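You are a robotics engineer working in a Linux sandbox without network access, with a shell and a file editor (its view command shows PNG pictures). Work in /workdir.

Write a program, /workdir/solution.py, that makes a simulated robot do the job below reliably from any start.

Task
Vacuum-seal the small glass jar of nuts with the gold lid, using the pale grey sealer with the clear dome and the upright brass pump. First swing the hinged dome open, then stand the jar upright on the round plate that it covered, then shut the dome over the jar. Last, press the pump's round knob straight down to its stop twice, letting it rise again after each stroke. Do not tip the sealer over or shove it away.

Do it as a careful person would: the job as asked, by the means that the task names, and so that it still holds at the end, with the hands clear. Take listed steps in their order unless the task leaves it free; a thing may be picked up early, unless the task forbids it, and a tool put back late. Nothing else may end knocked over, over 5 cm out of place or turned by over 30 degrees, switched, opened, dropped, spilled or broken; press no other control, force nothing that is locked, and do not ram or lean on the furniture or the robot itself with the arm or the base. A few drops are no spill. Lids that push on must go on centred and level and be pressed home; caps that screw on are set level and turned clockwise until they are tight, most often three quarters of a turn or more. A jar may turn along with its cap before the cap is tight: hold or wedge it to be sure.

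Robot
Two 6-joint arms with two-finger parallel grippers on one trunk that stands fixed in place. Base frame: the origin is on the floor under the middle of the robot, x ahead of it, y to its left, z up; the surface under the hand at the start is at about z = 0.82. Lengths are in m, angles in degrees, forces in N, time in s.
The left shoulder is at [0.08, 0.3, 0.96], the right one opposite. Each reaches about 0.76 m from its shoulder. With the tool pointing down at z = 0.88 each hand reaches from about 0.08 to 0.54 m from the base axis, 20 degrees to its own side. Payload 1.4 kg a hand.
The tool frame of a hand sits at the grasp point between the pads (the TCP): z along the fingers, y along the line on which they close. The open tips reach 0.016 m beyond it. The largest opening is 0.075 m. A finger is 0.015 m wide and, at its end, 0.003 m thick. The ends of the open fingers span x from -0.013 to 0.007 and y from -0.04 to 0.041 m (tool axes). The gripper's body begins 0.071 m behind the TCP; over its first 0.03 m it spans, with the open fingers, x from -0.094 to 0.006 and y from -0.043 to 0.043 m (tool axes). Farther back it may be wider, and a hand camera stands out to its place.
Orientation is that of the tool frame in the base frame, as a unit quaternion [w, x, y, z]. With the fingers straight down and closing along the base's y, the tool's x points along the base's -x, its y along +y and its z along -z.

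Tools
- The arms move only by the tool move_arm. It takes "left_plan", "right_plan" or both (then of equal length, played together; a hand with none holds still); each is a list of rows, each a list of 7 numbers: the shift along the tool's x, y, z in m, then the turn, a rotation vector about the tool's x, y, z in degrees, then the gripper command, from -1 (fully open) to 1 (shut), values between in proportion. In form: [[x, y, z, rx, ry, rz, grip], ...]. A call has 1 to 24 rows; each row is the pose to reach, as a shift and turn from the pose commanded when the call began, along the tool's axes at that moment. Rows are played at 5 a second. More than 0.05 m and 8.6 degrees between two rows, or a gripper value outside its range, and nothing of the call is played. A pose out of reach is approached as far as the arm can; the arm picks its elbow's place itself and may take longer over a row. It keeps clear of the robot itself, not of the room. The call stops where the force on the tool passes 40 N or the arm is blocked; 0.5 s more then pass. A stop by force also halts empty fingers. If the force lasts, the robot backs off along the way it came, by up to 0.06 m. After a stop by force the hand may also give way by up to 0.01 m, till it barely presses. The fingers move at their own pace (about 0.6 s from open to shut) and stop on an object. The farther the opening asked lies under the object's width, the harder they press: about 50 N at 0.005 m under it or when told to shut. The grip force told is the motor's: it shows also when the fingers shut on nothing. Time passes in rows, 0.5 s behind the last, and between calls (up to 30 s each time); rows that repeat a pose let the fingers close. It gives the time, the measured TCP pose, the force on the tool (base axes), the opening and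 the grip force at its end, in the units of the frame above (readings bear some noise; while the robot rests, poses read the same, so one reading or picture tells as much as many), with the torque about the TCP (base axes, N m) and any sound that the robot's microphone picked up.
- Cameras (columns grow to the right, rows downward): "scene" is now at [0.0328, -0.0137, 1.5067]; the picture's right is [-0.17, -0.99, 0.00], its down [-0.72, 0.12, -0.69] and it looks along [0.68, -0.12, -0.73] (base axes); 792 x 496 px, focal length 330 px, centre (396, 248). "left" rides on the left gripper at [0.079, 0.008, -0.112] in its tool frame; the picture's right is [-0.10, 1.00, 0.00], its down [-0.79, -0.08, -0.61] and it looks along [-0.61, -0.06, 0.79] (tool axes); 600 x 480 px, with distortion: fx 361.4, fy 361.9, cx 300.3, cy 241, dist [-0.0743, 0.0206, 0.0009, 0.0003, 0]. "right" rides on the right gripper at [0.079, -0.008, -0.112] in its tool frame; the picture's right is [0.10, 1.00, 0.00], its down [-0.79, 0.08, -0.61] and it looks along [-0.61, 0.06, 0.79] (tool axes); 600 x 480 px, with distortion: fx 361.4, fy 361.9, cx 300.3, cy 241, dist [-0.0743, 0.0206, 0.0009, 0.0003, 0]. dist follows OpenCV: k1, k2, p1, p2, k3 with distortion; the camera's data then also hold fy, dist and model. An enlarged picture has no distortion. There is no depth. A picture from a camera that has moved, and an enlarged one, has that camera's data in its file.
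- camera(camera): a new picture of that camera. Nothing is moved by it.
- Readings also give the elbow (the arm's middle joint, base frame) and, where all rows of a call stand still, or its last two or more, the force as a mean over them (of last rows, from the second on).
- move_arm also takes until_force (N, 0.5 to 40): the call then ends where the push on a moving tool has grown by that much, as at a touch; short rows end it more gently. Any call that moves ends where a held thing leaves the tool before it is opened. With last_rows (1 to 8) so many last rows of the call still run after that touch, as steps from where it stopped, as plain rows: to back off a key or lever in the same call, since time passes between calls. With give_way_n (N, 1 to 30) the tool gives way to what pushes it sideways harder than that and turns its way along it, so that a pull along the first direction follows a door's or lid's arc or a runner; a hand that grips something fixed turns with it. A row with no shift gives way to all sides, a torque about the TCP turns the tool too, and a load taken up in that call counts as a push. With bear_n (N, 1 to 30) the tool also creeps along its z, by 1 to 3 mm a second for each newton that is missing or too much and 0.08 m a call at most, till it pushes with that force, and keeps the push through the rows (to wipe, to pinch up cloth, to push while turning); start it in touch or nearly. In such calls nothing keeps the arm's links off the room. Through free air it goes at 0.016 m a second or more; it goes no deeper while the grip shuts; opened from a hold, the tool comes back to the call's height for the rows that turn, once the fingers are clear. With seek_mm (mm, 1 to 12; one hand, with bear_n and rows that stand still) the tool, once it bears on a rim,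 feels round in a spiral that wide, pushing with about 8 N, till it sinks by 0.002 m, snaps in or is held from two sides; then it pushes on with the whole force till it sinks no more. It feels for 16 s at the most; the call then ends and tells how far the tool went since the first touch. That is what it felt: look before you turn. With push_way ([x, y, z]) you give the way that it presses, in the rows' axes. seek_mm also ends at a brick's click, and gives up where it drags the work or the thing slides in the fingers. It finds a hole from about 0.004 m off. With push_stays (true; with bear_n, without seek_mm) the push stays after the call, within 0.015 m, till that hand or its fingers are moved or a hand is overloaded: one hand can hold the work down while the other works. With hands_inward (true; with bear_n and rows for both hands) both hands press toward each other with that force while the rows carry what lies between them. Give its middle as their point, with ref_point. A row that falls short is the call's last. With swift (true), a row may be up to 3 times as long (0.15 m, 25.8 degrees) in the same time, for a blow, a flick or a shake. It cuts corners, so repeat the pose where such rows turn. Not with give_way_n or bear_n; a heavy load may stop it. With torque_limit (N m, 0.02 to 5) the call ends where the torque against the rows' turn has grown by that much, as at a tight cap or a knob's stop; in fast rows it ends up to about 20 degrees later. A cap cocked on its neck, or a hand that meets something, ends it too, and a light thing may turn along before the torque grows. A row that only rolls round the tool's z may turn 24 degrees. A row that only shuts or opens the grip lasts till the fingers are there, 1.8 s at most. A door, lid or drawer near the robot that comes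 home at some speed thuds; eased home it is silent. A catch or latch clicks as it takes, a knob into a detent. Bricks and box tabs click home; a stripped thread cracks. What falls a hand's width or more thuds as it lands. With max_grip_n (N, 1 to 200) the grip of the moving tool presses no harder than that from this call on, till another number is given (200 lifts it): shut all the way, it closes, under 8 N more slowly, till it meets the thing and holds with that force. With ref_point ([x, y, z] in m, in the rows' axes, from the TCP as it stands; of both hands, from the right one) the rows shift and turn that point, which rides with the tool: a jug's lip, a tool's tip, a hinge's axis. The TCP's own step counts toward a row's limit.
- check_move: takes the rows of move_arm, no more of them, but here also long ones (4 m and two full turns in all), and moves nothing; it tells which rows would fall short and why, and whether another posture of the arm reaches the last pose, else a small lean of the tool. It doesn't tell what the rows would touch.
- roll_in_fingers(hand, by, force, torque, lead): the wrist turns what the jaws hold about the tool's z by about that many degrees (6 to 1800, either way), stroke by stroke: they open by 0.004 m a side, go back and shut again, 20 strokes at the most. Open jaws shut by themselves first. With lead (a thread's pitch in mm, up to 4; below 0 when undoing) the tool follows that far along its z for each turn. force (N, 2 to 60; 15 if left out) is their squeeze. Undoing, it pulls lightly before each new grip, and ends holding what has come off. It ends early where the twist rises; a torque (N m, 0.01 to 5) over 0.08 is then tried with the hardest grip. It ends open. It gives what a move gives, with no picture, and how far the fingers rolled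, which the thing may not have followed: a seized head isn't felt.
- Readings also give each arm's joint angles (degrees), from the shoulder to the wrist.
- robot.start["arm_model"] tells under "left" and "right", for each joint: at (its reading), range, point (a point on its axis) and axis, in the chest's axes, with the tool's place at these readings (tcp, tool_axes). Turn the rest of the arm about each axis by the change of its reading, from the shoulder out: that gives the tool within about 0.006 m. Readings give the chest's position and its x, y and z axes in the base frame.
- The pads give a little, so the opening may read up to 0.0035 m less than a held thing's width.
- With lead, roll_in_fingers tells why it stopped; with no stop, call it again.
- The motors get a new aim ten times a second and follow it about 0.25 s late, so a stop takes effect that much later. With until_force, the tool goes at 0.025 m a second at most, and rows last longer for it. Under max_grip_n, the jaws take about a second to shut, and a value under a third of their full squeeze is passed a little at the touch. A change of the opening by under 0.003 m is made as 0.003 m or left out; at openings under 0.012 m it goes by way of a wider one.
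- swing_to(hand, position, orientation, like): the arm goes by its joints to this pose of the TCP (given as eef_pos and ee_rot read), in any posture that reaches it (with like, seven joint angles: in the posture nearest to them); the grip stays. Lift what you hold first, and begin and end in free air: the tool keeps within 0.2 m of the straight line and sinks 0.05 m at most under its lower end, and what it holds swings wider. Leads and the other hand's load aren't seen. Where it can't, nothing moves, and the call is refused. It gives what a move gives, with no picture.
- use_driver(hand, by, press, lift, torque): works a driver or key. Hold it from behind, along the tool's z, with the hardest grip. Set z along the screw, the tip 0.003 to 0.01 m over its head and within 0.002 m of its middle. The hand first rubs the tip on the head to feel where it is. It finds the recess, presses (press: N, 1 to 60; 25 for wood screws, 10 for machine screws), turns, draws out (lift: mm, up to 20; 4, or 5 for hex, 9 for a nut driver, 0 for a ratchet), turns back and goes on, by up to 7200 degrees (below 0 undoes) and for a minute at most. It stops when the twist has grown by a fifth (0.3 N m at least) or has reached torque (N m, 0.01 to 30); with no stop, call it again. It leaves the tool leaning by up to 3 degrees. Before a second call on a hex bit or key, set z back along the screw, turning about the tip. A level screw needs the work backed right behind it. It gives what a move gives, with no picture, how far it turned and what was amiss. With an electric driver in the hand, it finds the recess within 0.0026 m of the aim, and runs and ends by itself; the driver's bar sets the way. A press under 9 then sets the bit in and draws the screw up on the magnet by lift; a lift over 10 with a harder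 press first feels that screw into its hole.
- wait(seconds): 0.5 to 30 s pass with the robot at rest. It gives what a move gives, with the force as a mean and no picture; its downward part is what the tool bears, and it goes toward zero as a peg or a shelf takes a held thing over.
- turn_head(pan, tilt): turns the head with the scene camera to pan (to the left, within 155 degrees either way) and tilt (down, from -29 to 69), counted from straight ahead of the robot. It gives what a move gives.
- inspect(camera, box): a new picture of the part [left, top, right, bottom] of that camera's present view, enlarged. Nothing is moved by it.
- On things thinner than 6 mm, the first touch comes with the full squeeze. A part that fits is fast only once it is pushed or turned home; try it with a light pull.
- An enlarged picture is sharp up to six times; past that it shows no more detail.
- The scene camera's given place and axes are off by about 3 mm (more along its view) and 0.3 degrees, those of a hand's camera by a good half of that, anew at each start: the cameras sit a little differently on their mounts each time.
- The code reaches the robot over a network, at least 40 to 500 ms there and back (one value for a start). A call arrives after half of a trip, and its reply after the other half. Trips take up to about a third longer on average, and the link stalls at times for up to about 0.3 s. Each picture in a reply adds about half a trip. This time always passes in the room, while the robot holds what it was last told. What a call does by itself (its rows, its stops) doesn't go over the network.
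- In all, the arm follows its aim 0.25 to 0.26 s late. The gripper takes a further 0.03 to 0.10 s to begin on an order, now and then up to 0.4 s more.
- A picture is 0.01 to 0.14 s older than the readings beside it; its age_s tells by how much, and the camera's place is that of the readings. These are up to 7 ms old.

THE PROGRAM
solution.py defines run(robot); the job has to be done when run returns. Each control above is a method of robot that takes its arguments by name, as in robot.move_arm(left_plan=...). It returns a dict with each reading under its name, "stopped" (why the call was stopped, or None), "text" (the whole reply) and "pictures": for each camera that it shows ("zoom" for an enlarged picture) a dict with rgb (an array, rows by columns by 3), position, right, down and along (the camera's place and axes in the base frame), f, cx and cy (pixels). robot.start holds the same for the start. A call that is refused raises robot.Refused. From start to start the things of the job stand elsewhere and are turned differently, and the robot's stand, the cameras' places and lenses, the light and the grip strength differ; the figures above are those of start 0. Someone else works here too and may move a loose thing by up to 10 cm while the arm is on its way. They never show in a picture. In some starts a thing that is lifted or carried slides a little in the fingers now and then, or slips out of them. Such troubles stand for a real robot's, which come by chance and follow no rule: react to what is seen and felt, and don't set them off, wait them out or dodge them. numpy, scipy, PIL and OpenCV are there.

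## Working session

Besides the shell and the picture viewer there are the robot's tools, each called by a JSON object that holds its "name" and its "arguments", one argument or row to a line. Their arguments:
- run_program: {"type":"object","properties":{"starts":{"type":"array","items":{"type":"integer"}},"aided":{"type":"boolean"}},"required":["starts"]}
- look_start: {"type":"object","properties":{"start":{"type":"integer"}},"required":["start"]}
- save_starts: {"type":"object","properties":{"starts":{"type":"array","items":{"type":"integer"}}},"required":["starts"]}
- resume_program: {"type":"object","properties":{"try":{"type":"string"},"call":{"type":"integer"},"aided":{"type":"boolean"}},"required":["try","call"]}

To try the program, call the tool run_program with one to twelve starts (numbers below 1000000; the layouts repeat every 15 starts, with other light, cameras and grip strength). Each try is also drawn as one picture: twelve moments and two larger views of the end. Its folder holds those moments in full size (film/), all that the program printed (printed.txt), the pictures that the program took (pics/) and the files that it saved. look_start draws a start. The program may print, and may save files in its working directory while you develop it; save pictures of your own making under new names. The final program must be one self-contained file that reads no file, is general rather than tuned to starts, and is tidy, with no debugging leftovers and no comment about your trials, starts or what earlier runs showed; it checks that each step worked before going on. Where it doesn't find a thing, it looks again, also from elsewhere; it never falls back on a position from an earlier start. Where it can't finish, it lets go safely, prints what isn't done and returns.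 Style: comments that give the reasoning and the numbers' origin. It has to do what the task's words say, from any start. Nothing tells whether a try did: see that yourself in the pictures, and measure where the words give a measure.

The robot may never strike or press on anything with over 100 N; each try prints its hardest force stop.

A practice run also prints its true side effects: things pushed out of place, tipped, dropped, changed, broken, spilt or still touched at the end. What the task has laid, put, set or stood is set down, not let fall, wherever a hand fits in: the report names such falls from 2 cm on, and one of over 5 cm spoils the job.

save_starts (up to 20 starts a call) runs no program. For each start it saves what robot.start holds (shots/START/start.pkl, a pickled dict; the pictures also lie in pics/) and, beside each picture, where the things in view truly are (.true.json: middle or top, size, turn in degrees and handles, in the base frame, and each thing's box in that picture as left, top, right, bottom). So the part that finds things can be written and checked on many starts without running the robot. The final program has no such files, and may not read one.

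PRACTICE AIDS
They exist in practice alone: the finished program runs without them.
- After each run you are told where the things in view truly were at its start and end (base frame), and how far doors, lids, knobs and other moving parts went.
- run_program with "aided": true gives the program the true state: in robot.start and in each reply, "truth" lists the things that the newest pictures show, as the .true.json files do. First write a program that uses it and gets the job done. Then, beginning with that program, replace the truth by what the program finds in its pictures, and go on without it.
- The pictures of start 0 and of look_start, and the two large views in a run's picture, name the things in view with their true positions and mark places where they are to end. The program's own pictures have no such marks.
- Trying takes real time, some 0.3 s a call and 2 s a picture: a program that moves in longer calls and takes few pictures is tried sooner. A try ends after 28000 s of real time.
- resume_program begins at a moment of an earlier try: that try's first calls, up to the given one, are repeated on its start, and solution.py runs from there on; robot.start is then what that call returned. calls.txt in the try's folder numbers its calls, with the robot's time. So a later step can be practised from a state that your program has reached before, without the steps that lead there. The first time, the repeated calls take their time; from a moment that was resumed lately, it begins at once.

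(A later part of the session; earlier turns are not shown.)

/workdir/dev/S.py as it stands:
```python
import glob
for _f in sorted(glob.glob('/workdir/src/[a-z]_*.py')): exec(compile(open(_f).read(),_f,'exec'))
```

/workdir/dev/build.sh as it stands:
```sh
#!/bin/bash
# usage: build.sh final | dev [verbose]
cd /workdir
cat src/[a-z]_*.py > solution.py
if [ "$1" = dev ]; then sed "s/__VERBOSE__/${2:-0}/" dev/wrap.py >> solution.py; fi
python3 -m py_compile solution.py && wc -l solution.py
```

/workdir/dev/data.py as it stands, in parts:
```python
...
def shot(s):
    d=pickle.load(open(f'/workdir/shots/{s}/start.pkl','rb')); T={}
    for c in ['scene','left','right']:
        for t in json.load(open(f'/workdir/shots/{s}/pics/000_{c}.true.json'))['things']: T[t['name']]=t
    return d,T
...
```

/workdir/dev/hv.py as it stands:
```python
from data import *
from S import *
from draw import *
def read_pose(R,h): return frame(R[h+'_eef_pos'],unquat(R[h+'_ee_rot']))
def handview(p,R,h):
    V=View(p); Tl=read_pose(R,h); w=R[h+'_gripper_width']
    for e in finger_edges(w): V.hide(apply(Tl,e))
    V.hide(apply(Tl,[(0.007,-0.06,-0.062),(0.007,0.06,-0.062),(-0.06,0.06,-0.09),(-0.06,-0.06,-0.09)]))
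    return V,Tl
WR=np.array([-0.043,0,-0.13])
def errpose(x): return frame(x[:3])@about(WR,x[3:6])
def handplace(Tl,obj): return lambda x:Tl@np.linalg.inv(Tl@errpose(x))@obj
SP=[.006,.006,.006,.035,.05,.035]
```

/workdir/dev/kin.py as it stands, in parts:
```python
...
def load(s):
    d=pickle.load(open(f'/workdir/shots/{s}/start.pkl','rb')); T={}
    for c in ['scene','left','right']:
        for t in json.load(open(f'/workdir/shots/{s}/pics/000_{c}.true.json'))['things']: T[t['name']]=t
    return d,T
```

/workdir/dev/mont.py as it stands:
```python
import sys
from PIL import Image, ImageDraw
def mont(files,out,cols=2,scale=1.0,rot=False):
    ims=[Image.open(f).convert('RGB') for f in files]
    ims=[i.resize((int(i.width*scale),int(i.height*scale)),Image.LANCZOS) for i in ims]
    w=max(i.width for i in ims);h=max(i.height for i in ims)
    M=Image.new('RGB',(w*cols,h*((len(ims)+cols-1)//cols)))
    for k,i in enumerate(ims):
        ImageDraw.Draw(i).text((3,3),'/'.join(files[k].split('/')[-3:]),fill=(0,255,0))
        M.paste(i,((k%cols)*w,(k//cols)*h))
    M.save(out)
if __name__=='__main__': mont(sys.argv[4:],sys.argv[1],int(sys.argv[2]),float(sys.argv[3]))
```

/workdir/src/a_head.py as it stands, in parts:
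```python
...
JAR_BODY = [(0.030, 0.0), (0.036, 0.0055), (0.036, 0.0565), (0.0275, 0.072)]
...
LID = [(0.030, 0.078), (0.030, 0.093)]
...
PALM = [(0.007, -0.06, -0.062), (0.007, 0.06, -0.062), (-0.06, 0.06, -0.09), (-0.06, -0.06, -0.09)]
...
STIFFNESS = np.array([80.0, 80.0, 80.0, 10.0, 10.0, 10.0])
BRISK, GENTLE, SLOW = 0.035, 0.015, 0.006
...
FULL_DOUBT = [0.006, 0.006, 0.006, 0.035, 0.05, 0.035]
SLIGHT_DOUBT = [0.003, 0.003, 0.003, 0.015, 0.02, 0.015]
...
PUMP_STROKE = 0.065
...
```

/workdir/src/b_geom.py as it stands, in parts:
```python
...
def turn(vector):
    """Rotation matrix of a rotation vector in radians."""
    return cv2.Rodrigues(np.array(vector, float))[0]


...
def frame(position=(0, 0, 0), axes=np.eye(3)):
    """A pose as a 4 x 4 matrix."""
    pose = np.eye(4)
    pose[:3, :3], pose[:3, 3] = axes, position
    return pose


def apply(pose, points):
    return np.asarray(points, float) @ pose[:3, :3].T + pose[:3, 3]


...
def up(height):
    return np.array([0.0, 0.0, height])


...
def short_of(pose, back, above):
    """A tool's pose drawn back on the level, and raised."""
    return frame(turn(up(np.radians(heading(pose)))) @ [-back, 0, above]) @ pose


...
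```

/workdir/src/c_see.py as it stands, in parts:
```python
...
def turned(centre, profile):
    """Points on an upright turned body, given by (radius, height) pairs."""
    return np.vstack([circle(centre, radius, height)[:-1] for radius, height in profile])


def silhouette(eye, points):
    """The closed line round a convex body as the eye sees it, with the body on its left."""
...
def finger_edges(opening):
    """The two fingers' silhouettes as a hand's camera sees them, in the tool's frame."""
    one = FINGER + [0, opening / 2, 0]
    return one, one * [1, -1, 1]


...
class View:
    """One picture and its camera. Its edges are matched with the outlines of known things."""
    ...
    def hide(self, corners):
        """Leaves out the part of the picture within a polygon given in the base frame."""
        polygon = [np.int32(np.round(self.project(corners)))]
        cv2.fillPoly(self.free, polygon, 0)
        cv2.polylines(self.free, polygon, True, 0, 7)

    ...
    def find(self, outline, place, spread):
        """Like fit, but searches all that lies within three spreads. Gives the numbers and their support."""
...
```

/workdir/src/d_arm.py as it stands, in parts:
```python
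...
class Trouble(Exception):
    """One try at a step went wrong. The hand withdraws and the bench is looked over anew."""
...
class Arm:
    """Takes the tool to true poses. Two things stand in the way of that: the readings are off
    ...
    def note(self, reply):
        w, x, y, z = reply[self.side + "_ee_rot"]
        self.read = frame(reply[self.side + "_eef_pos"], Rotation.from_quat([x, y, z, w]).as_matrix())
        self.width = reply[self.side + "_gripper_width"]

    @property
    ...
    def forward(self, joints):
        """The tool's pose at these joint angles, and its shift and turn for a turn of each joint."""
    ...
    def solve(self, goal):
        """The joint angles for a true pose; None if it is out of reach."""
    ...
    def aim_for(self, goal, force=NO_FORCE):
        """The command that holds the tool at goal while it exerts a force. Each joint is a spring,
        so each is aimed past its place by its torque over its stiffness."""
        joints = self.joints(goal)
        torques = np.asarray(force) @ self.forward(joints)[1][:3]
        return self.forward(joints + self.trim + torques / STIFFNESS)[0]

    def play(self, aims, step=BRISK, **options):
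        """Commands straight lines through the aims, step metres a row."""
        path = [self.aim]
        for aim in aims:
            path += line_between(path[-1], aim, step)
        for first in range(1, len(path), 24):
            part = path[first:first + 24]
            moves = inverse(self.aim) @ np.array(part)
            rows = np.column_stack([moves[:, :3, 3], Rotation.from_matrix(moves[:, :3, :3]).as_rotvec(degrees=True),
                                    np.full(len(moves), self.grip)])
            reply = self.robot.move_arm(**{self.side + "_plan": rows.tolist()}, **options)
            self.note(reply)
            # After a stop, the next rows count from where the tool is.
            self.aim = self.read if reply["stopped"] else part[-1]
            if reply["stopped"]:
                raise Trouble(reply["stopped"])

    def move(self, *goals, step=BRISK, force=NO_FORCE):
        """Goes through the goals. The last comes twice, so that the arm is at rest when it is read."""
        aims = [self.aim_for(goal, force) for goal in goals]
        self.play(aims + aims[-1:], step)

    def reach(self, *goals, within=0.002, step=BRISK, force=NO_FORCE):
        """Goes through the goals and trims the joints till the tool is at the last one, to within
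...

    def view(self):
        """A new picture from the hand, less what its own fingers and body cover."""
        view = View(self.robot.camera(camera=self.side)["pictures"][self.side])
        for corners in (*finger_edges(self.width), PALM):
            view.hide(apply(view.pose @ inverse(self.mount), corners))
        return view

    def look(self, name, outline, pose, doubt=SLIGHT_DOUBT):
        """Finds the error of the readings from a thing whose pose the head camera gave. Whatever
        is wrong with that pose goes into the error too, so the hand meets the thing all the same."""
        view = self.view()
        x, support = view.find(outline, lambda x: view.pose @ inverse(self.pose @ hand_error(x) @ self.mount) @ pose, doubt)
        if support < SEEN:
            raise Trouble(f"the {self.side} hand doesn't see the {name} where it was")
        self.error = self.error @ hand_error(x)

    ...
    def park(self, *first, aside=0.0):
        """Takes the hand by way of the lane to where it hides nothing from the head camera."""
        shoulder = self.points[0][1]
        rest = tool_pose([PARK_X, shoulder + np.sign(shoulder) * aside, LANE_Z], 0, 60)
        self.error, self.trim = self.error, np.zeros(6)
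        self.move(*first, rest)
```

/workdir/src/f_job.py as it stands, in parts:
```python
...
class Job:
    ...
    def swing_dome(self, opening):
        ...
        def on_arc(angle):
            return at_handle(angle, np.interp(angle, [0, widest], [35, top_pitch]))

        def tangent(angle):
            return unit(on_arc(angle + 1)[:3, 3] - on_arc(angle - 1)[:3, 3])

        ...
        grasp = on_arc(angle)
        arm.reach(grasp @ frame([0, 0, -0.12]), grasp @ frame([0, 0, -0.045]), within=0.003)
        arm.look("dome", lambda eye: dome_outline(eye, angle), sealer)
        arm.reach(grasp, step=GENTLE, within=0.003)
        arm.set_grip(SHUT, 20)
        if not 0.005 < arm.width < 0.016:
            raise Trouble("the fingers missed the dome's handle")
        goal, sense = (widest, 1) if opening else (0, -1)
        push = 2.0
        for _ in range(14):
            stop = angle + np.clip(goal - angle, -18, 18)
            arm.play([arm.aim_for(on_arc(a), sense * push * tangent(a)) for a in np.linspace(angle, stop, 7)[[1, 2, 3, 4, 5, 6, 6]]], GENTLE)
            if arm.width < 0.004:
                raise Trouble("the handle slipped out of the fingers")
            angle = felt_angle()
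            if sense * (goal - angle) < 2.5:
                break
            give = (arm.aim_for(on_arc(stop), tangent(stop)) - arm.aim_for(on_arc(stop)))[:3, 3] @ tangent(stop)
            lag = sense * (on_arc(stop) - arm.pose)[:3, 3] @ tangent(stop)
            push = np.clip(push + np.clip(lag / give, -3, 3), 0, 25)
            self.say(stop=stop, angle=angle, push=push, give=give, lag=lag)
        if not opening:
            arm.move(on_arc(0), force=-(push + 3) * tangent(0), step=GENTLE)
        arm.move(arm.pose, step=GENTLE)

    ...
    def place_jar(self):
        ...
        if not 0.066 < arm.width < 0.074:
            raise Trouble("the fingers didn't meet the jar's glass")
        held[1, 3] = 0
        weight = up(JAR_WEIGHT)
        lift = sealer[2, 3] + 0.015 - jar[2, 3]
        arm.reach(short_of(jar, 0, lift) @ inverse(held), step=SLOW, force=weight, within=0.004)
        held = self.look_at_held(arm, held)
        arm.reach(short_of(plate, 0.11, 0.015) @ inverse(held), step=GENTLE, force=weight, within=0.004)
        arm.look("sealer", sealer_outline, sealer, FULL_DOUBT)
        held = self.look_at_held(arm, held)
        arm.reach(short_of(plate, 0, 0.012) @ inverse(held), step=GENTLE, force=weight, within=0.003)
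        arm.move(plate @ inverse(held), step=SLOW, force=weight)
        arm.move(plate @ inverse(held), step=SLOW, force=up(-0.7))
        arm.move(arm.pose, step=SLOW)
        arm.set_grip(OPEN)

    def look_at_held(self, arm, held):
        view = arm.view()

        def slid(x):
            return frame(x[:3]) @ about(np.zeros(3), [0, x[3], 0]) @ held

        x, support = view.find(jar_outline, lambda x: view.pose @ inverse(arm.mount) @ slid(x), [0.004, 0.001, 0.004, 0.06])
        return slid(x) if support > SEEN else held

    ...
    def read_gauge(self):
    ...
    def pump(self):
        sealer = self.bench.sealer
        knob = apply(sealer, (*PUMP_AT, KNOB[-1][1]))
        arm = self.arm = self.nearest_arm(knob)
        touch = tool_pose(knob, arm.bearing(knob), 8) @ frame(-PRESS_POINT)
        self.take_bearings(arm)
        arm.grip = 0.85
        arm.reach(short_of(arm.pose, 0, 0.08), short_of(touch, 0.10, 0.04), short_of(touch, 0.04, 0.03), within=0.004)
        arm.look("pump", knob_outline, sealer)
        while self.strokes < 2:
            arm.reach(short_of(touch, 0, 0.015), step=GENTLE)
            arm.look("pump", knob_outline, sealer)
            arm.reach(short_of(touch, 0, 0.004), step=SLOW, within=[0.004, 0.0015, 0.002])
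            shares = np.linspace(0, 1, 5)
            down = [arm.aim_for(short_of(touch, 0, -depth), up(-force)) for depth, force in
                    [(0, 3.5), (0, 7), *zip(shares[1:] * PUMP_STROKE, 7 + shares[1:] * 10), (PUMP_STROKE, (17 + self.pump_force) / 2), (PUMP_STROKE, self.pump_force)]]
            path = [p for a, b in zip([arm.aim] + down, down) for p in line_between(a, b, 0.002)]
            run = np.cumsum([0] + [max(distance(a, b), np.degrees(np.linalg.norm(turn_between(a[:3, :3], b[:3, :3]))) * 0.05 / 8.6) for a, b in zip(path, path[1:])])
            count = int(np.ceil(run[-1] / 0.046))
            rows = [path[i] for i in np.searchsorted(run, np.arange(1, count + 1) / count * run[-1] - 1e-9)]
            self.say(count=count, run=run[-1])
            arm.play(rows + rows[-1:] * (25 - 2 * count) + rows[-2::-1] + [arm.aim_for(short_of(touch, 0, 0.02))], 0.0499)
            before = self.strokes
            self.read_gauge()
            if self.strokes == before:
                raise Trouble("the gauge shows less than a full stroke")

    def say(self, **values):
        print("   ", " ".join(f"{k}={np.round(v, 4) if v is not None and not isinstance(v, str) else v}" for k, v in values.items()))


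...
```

```bash
cd /workdir; head -75 runs/010_start0/printed.txt; python3 -c "
import pickle
L=pickle.load(open('runs/010_start0/log.pkl','rb')); print(L[88][2]['text']); print([ (t['name'],t.get('now')) for t in L[88][2].get('truth',[])])"
```

```text
  #0 __init__ 0.71 [ 0.7 -0.5  2.1]
  #0 __init__ 0.95 [-1.3  0.8 -0.2]
  #5 find_sealer 0.91 [ 0.586 -0.019  0.846]
  #6 find_jar 0.91 [0.434 0.225 0.816]
  t=7.5 angle=0.0 jar-plate=[-153.  244.  -30.] nb=3 TRUE angle=-0.0 jar-plate=[-152.  245.  -30.]
open_dome
  #7 reach calls=1 miss=[ 2.7 -1.2 -1.3] rot=[0.  0.2 0.5] trim=[0. 0. 0. 0. 0. 0.] w=0.075
  #8 sealer 0.95 [5.2 3.8 1.8] [ 1.5 -1.4 -3.1]
  #10 reach calls=2 miss=[-1.8  1.4  0.1] rot=[ 0.3 -0.5  0.3] trim=[-0.3  0.4 -0.5 -0.7 -0.5 -0.4] w=0.075
  #11 dome 0.81 [-3.1  1.6  2.2] [0.  0.3 0.3]
  #12 reach calls=1 miss=[-2.4  1.4 -1. ] rot=[ 0.2 -0.3  0.1] trim=[-0.3  0.4 -0.5 -0.7 -0.5 -0.4] w=0.075
  #13 grip w=0.0108 f=22.5
    stop=18.0 angle=5.52 push=5.0 give=0.0094 lag=0.0414
    stop=23.52 angle=23.6227 push=4.9626 give=0.0092 lag=-0.0003
    stop=41.6227 angle=43.0572 push=4.2696 give=0.007 lag=-0.0049
    stop=61.0572 angle=62.3819 push=3.0148 give=0.0036 lag=-0.0045
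    stop=80.3819 angle=81.0743 push=1.5177 give=0.0016 lag=-0.0024
  #21 grip w=0.075 f=0.0
  #26 find_sealer 0.92 [ 0.586 -0.019  0.846]
  #27 find_jar 0.89 [0.434 0.225 0.816]
  t=47.8 angle=82.0 jar-plate=[-153.  244.  -30.] nb=3 TRUE angle=81.8 jar-plate=[-152.  245.  -30.]
place_jar
    room=0.0257 arm=right skew=0.0 pitch=40.0 yaw=0.0
  #28 reach calls=1 miss=[-3.   1.2 -3.6] rot=[ 0.2 -0.1 -0.2] trim=[0. 0. 0. 0. 0. 0.] w=0.075
  #29 jar 0.84 [ 0.5 -0.5 -0.6] [0.4 2.6 0.1]
  #31 reach calls=2 miss=[-1.3  0.2  0.4] rot=[0.3 0.1 0.2] trim=[-0.4  0.5  0.1 -0.7 -0.6 -0.1] w=0.075
  #32 jar 0.80 [4.  0.1 1.6] [-0.1 -0.4  0.1]
  #33 reach calls=1 miss=[-0.1  0.3  0.8] rot=[ 0.9 -0.3  0.2] trim=[-0.4  0.5  0.1 -0.7 -0.6 -0.1] w=0.075
  #34 jar 0.82 [-1.1  0.2  0.8] [ 0.1  0.4 -0.2]
  #35 reach calls=1 miss=[-1.5 -0.6  0.2] rot=[ 0.4 -0.1  0.3] trim=[-0.4  0.5  0.1 -0.7 -0.6 -0.1] w=0.075
  #36 jar 0.79 [-1.3  0.3  2. ] [ 0.   0.2 -0.1]
  #37 grip w=0.0708 f=31.0
  #39 reach calls=2 miss=[ 0.9 -0.3  1.6] rot=[-0.   0.1  0.3] trim=[-0.2 -1.1 -0.7  0.2 -0.4 -0.2] w=0.0708
  #40 look_at_held 0.77 [-0.5  0.1  0.4] -5.2
  #42 reach calls=2 miss=[ 3.4  0.3 -1.9] rot=[-0.3  0.3  0.2] trim=[-0.  -1.3  0.8 -0.   0.1  0. ] w=0.0708
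  #43 sealer 0.64 [-1.2 -1.9 -3.3] [-0.6 -1.2  0.3]
  #44 look_at_held 0.70 [-0.1  0.2  0.5] 4.2
  #46 reach calls=2 miss=[ 2.9 -0.2  0.2] rot=[-0.2  0.3 -0.1] trim=[ 0.2  0.7 -0.5  0.3  0.2  0.1] w=0.0708
  #50 grip w=0.075 f=0.0
  #55 find_sealer 0.86 [ 0.586 -0.019  0.846]
  #56 find_jar 0.86 [ 0.588 -0.018  0.846]
  t=94.6 angle=82.0 jar-plate=[2. 1. 0.] nb=3 TRUE angle=81.8 jar-plate=[3. 1. 0.]
shut_dome
  #57 reach calls=1 miss=[ 1.7 -3.  -1.9] rot=[-0.4  0.1  0.4] trim=[0. 0. 0. 0. 0. 0.] w=0.075
  #58 sealer 0.89 [ 2.3  0.  -3.1] [ 0.  -1.8 -0.5]
  #60 reach calls=2 miss=[2.1 1.2 0.1] rot=[-0.1 -0.1 -0. ] trim=[-0.3  0.8 -1.   0.9 -0.2 -0.1] w=0.075
  #61 dome 0.92 [ 6.3  3.2 -0.1] [-1.  -0.7  0.5]
  #62 reach calls=1 miss=[-1.4  0.5  0.8] rot=[ 0.3 -0.2  0.1] trim=[-0.3  0.8 -1.   0.9 -0.2 -0.1] w=0.075
  #63 grip w=0.0108 f=19.8
    stop=64.0 angle=66.0206 push=4.0836 give=0.0032 lag=0.0066
    stop=48.0206 angle=47.9505 push=4.0445 give=0.0059 lag=-0.0002
    stop=29.9505 angle=27.8316 push=3.2188 give=0.0085 lag=-0.007
    stop=9.8316 angle=7.9705 push=2.5372 give=0.0091 lag=-0.0062
  #69 note: ['heard: thud']
  #71 grip w=0.0744 f=0.1
  #76 find_sealer 0.85 [ 0.587 -0.019  0.846]
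  t=135.3 angle=1.0 jar-plate=[1. 1. 1.] nb=3 TRUE angle=-0.0 jar-plate=[3. 1. 0.]
  #77 needle 0.99 [ 0.587 -0.019  0.846]
    needle=-0.0806
pump
  #78 reach calls=1 miss=[ 1.5 -1.7 -2. ] rot=[-0.4  0.5  0.5] trim=[0. 0. 0. 0. 0. 0.] w=0.0744
  #79 sealer 0.88 [-5.5 -2.6  1.1] [ 1.2  0.3 -0.4]
  #80 reach calls=1 miss=[-0.6  0.6 -1.8] rot=[0.1 0.1 0.1] trim=[0. 0. 0. 0. 0. 0.] w=0.011
  #81 pump 0.89 [ 0.2  2.  -3.1] [-0.5  1.4  0.8]
  #83 reach calls=2 miss=[-0.4 -0.6  0.6] rot=[-0.3 -0.1  0.1] trim=[-0.3  0.5 -0.3 -0.7 -0.1 -0.4] w=0.006
  #84 pump 0.87 [-0.2  0.2  0.6] [-0.1 -0.4  0.2]
  #87 reach calls=3 miss=[ 0.5 -0.7  0.2] rot=[-0.3 -0.1 -0. ] trim=[-0.   0.3  0.8  0.1  0.3  0. ] w=0.006
    count=8 run=0.3547
  #88 note: ['stopped in row 11 (right hand): the arm was blocked (hand on something outside); the commanded pose is now the measured one']
Trouble: stopped in row 11 (right hand): the arm was blocked (hand on something outside); the commanded pose is now the measured one
  #93 find_sealer 0.86 [ 0.587 -0.02   0.846]
  t=162.8 angle=0.0 jar-plate=[1. 2. 0.] nb=3 TRUE angle=-0.0 jar-plate=[3. 2. 0.]
  #94 needle 0.99 [ 0.587 -0.02   0.846]
    needle=41.0945
pump
time: 155.7
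left_eef_pos: [0.28, 0.3003, 1.0591]
left_ee_rot: [0.256, 0.0, 0.967, -0.001]
left_wrist_force: [0.5, -1.3, 0.1]
left_wrist_torque: [0.04, 0.04, 0.02]
left_gripper_width: 0.075
left_finger_force: 0.0
left_joint angles: [-0.2, -26.0, 0.0, 108.3, 68.0, 89.7, -0.2]
left_elbow: [-0.0359, 0.3, 1.1972]
right_eef_pos: [0.6233, -0.1436, 1.0592]
right_ee_rot: [0.719, -0.087, 0.679, 0.119]
right_wrist_force: [-10.9, -2.4, 8.9]
right_wrist_torque: [-0.08, 0.34, -0.01]
right_gripper_width: 0.006
right_finger_force: 0.1
right_joint angles: [14.9, 21.9, 0.0, 109.5, -45.0, 88.3, 2.2]
right_elbow: [0.1749, -0.27, 1.205]
right joints allow a turn about the tool's z of: [110.0, -120.0]
chest position: [-0.0005, 0.0002, 0.96]
chest axes: [[1.0, -0.0001, 0.0003], [0.0001, 1.0, 0.0], [-0.0003, 0.0, 1.0]]
head pan, tilt: [0.1, 49.9]
stops so far: 1
stopped in row 11 (right hand): the arm was blocked (hand on something outside); the commanded pose is now the measured one
[('vacuum bell', -0.0), ('nut jar', None), ('vacuum pump', 0.0041), ('nut jar lid', None), ('jar vacuum bell', None), ('crown capper lever', 0.0), ('uncapped cider bottle', None), ('candle mould', None), ('vent button', -0.0), ('uncapped cider bottle', None), ('beeswax cake', None), ('crown cap', None), ('beeswax cake', None), ('crown cap', None), ('wax tap', 0.0), ('crown cap', None)]
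```

View /workdir/runs/010_start0/film.png

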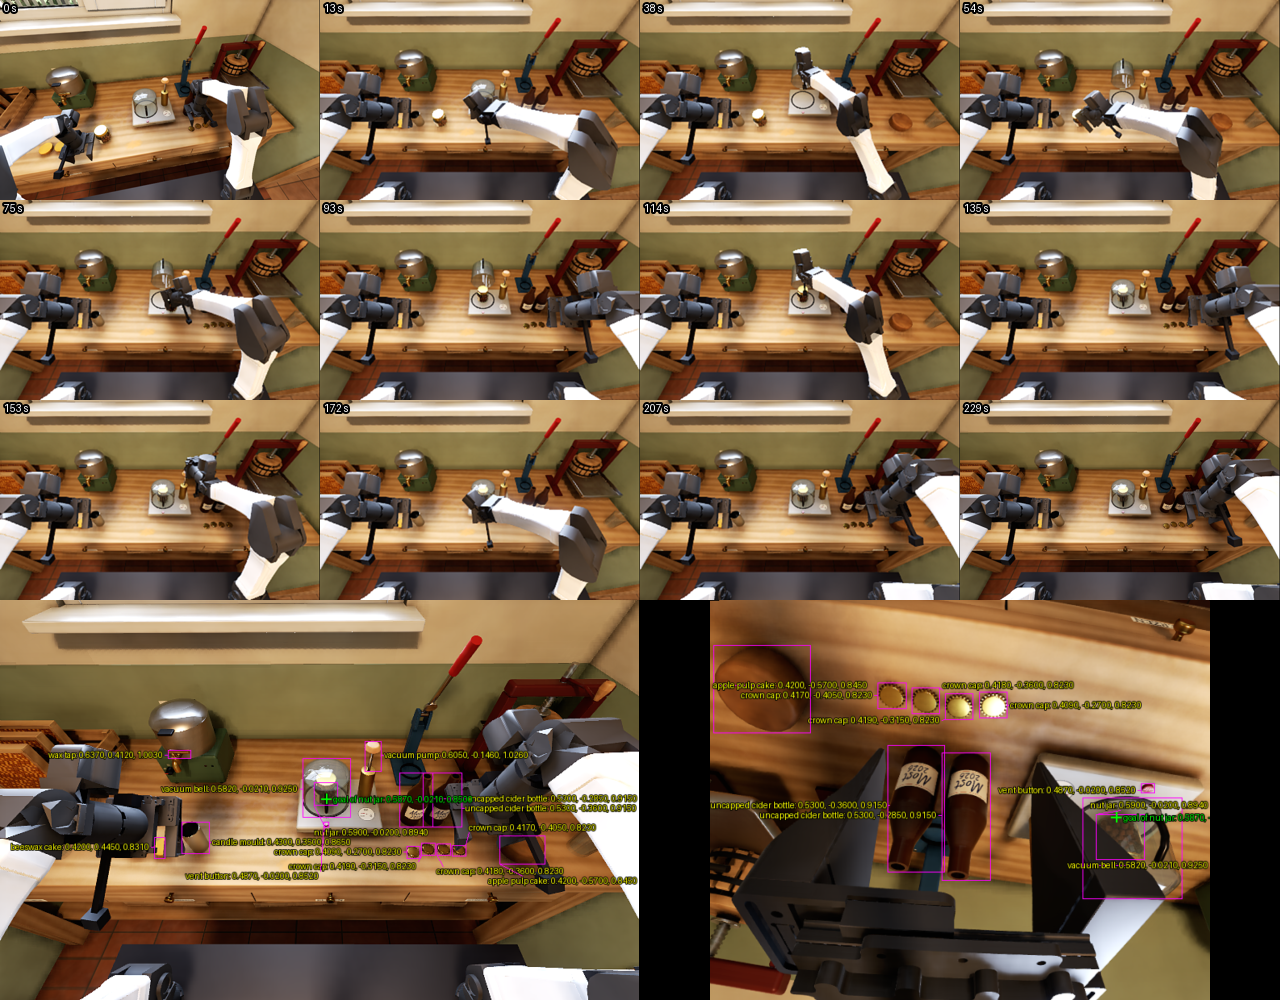

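```bash
cd /workdir; d=runs/010_start0; python3 dev/mont.py tmp/m1.png 3 1.0 $d/fit_011.jpg $d/fit_036.jpg $d/fit_040.jpg $d/fit_043.jpg $d/fit_044.jpg $d/fit_061.jpg $d/fit_081.jpg $d/fit_084.jpg $d/fit_058.jpg
```

```text
(no output)
```

View /workdir/tmp/m1.png

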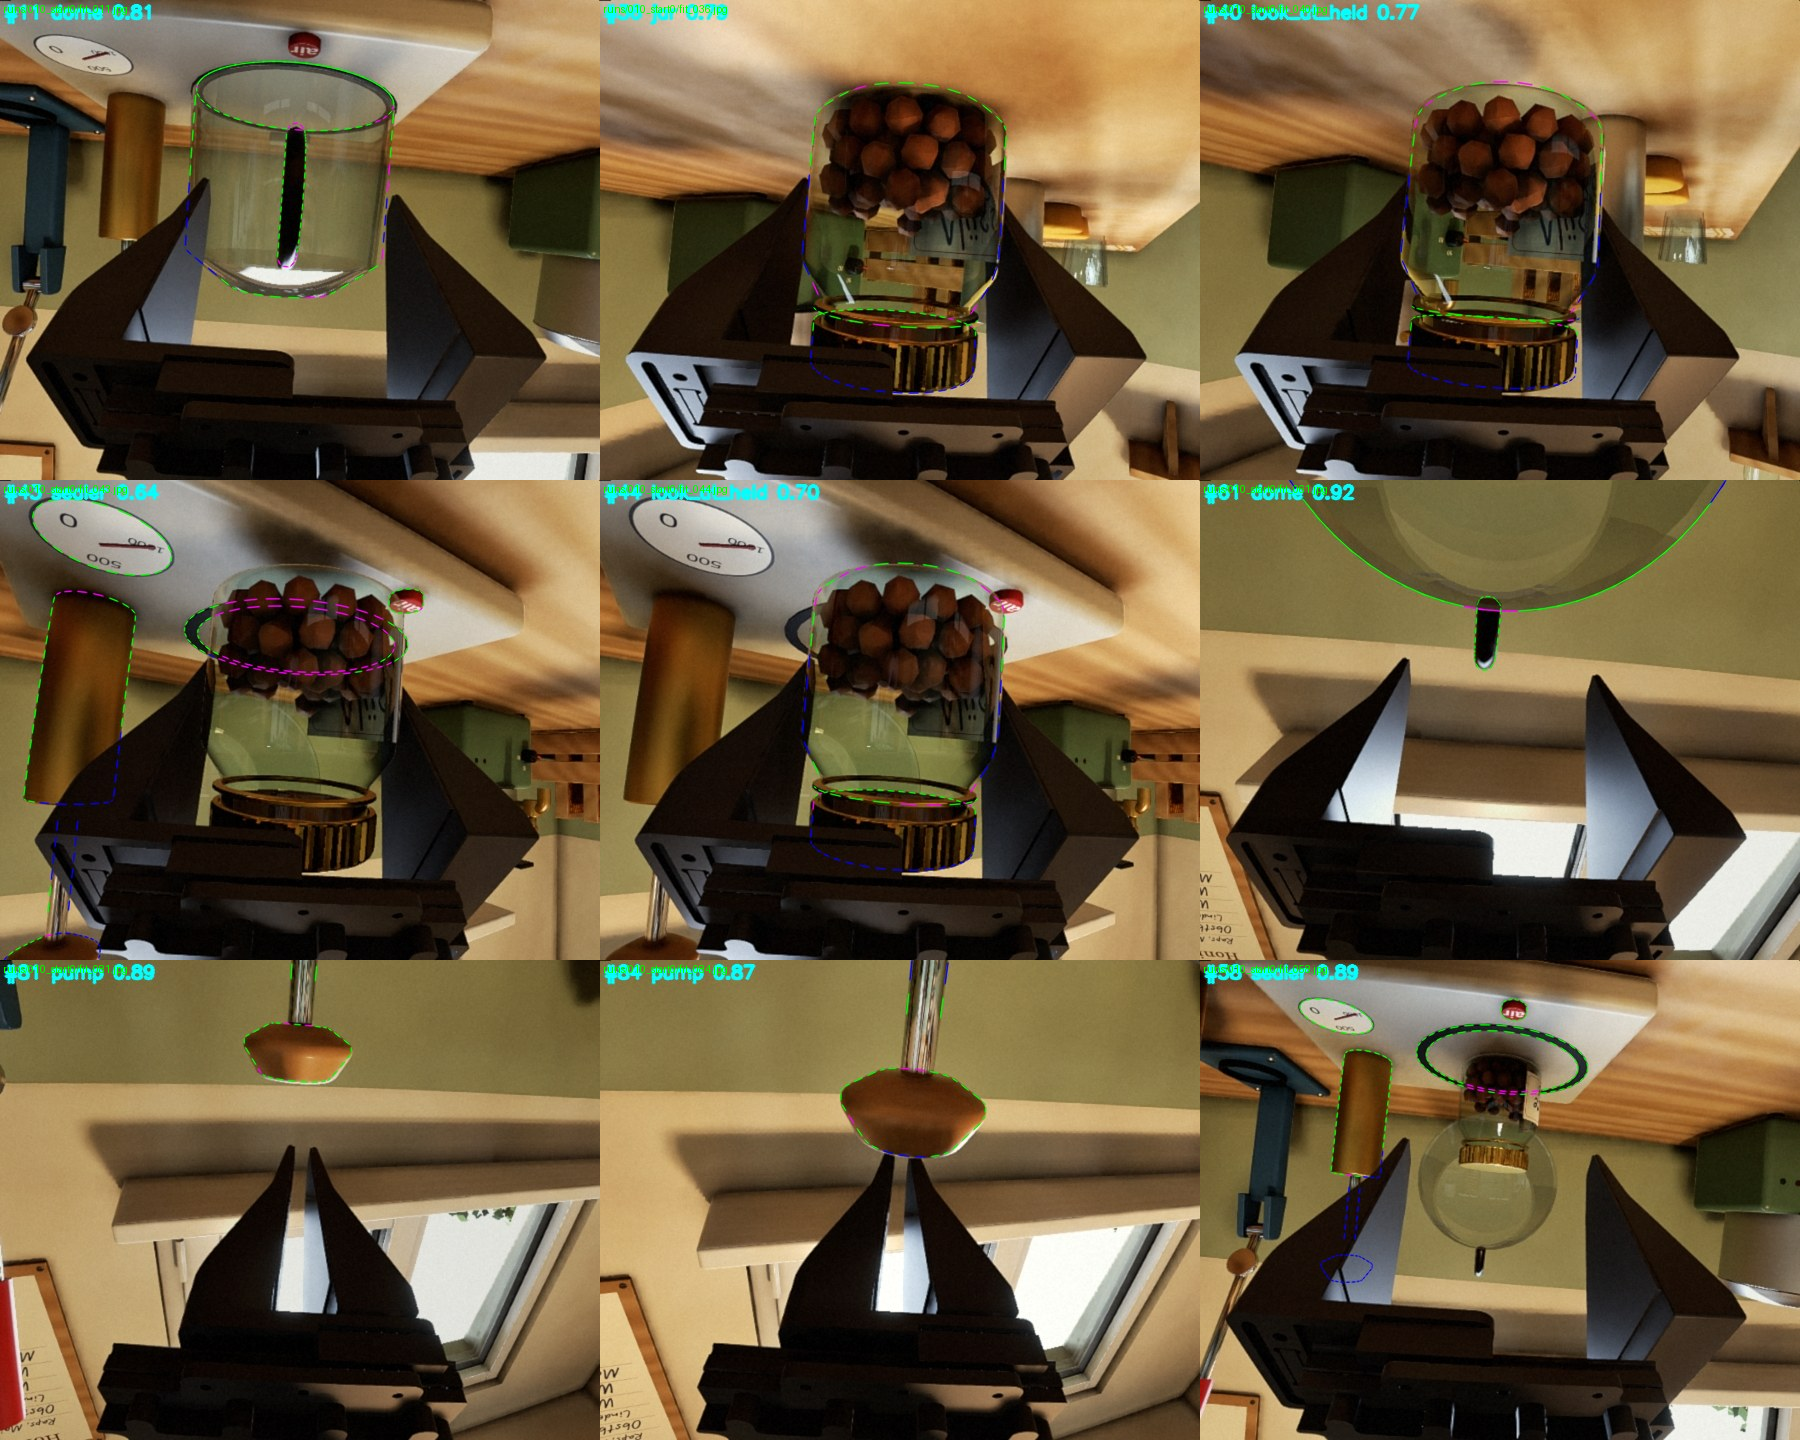

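```bash
cd /workdir; cat > dev/k2.py <<'E'
import sys; sys.path.insert(0,'dev')
from hv import *
L=pickle.load(open('runs/010_start0/log.pkl','rb'))
class R: pass
r=R(); r.start=shot(0)[0]; arm=Arm(r,'right')
e=L[88][2]; A0=read_pose(e,'right'); bel=A0.copy()
for i in (89,90):
    n,k,ee=L[i]; row=k['right_plan'][-1]; bel=bel@frame(row[:3],turn(np.radians(row[3:6])))
A1=read_pose(ee,'right')@inverse(bel)@A0
q=arm.solve(A0); J=arm.forward(q)[1]
est=arm.forward(q-np.r_[e['right_wrist_force'],e['right_wrist_torque']]@J/STIFFNESS)[0]
for nm,P in(('read',A0),('true aim',A1),('estimate',est)): print(nm,P[:3,3],np.degrees(np.arcsin(-P[2,2])),np.degrees(arm.solve(P)))
print('knob top',0.85+0.206, L[87][2]['right_eef_pos'], L[87][2]['time'],e['time'])
E
python3 dev/k2.py
```

```text
read [ 0.6233 -0.1436  1.0592] -3.5849726228187535 [ 14.7825  21.9761 109.3598 -44.9268  88.0872   2.2174]
true aim [ 0.6119 -0.1427  0.981 ] 11.157110641093738 [ 15.2237  24.7017 109.8716 -33.4148  88.2151   1.8117]
estimate [ 0.6153 -0.151   0.9711] 10.626876542348658 [ 14.5386  26.1171 110.9197 -36.4123  88.9069   1.8013]
knob top 1.056 [0.6172, -0.1449, 1.0658] 152.8 155.7
```

```bash
cd /workdir; python3 - <<'E'
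s=open('src/d_arm.py').read()
s=s.replace('''            # After a stop, the next rows count from where the tool is.
            self.aim = self.read if reply["stopped"] else part[-1]
            if reply["stopped"]:
                raise Trouble(reply["stopped"])
''','''            self.aim = part[-1]
            if reply["stopped"]:
                # The command is now where the tool was at the stop, and the arm may have sprung
                # back since. The load on the joints tells that place to about a centimetre.
                joints = self.joints(self.pose)
                load = np.r_[reply[self.side + "_wrist_force"], reply[self.side + "_wrist_torque"]]
                self.aim = self.forward(joints - load @ self.forward(joints)[1] / STIFFNESS)[0]
                raise Trouble(reply["stopped"])

    def renew_aim(self):
        """Rows only tell changes. In free air, this commands the aim outright, which ends any doubt about it."""
        x, y, z, w = Rotation.from_matrix(self.aim[:3, :3]).as_quat()
        self.note(self.robot.swing_to(hand=self.side, position=self.aim[:3, 3].tolist(), orientation=[w, x, y, z],
                                      like=self.angles))
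''')
s=s.replace('''        self.width = reply[self.side + "_gripper_width"]
''','''        self.width, self.angles = reply[self.side + "_gripper_width"], reply[self.side + "_joint angles"]
''')
s=s.replace('''        self.error, self.trim = self.error, np.zeros(6)
        self.move(*first, rest)
''','''        self.trim = np.zeros(6)
        self.move(*first, rest)
        self.renew_aim()
''')
s=s.replace('''    def view(self):
        """A new picture from the hand, less what its own fingers and body cover."""
        view = View(self.robot.camera(camera=self.side)["pictures"][self.side])
        for corners in (*finger_edges(self.width), PALM):
            view.hide(apply(view.pose @ inverse(self.mount), corners))
        return view

    def look(self, name, outline, pose, doubt=SLIGHT_DOUBT):''','''    def view(self):
        """A new picture from the hand, less what its own fingers and body cover."""
        view = View(self.robot.camera(camera=self.side)["pictures"][self.side])
        for corners in (*finger_edges(self.width), PALM):
            view.hide(apply(view.pose @ inverse(self.mount), corners))
        return view

    def look(self, name, outline, pose, doubt=SLIGHT_DOUBT, held=None):''')
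s=s.replace('''        view = self.view()
        x, support = view.find(outline, lambda x: view.pose @ inverse(self.pose''','''        view = self.view()
        if held is not None:
            view.hide(silhouette(view.eye, apply(view.pose @ inverse(self.mount) @ held, turned((0, 0), JAR_BODY + LID))))
        x, support = view.find(outline, lambda x: view.pose @ inverse(self.pose''')
open('src/d_arm.py','w').write(s)
s=open('src/f_job.py').read()
a=s.index("        while self.strokes < 2:"); b=s.index("    def say(")
s=s[:a]+'''        for force in (30, 30, 24, 20):
            arm.reach(short_of(touch, 0, 0.015), step=GENTLE)
            arm.look("pump", knob_outline, sealer)
            arm.reach(short_of(touch, 0, 0.004), step=SLOW, within=[0.004, 0.0015, 0.002])
            down = [arm.aim_for(short_of(touch, 0, -share * PUMP_STROKE), up(-share * force)) for share in np.linspace(0, 1, 11)]
            above = arm.aim_for(short_of(touch, 0, 0.03))
            try:
                arm.play(down[1:] + down[-1:] + down[-2::-1] + [above], 0.0499)
            except Trouble:
                arm.play([above])
                arm.renew_aim()
            before = self.needle
            self.read_gauge()
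            self.say(force=force, ratio=(240 - self.needle) / (240 - before))
        self.strokes = 2

'''+s[b:]
s=s.replace('''arm.look("sealer", sealer_outline, sealer, FULL_DOUBT)
        held''','''arm.look("sealer", sealer_outline, sealer, FULL_DOUBT, held)
        held''')
s=s.replace("[0.004, 0.001, 0.004, 0.06]","[0.004, 0.001, 0.004, 0.005]")
s=s.replace('''            stop = angle + np.clip(goal - angle, -18, 18)
            arm.play([arm.aim_for(on_arc(a), sense * push * tangent(a)) for a in np.linspace(angle, stop, 7)[[1, 2, 3, 4, 5, 6, 6]]], GENTLE)''','''            stop = angle + sense * min(18, max(0.6 * abs(goal - angle), min(4, abs(goal - angle))))
            arm.play([arm.aim_for(on_arc(a), sense * push * tangent(a)) for a in np.linspace(angle, stop, 7)[[1, 2, 3, 4, 5, 6, 6]]], GENTLE)''')
s=s.replace("force=-(push + 3) * tangent(0), step=GENTLE)","force=-(push + 3) * tangent(0), step=SLOW)")
s=s.replace("            self.say(stop=stop, angle=angle, push=push, give=give, lag=lag)\n","            log.append(f'{angle:.0f}/{push:.1f}')\n        print('    ', widest, top_pitch, *log, round(angle, 1))\n").replace("        push = 2.0\n","        push, log = 2.0, []\n")
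open('src/f_job.py','w').write(s)
E
dev/build.sh dev 0
```

```text
1019 solution.py
```

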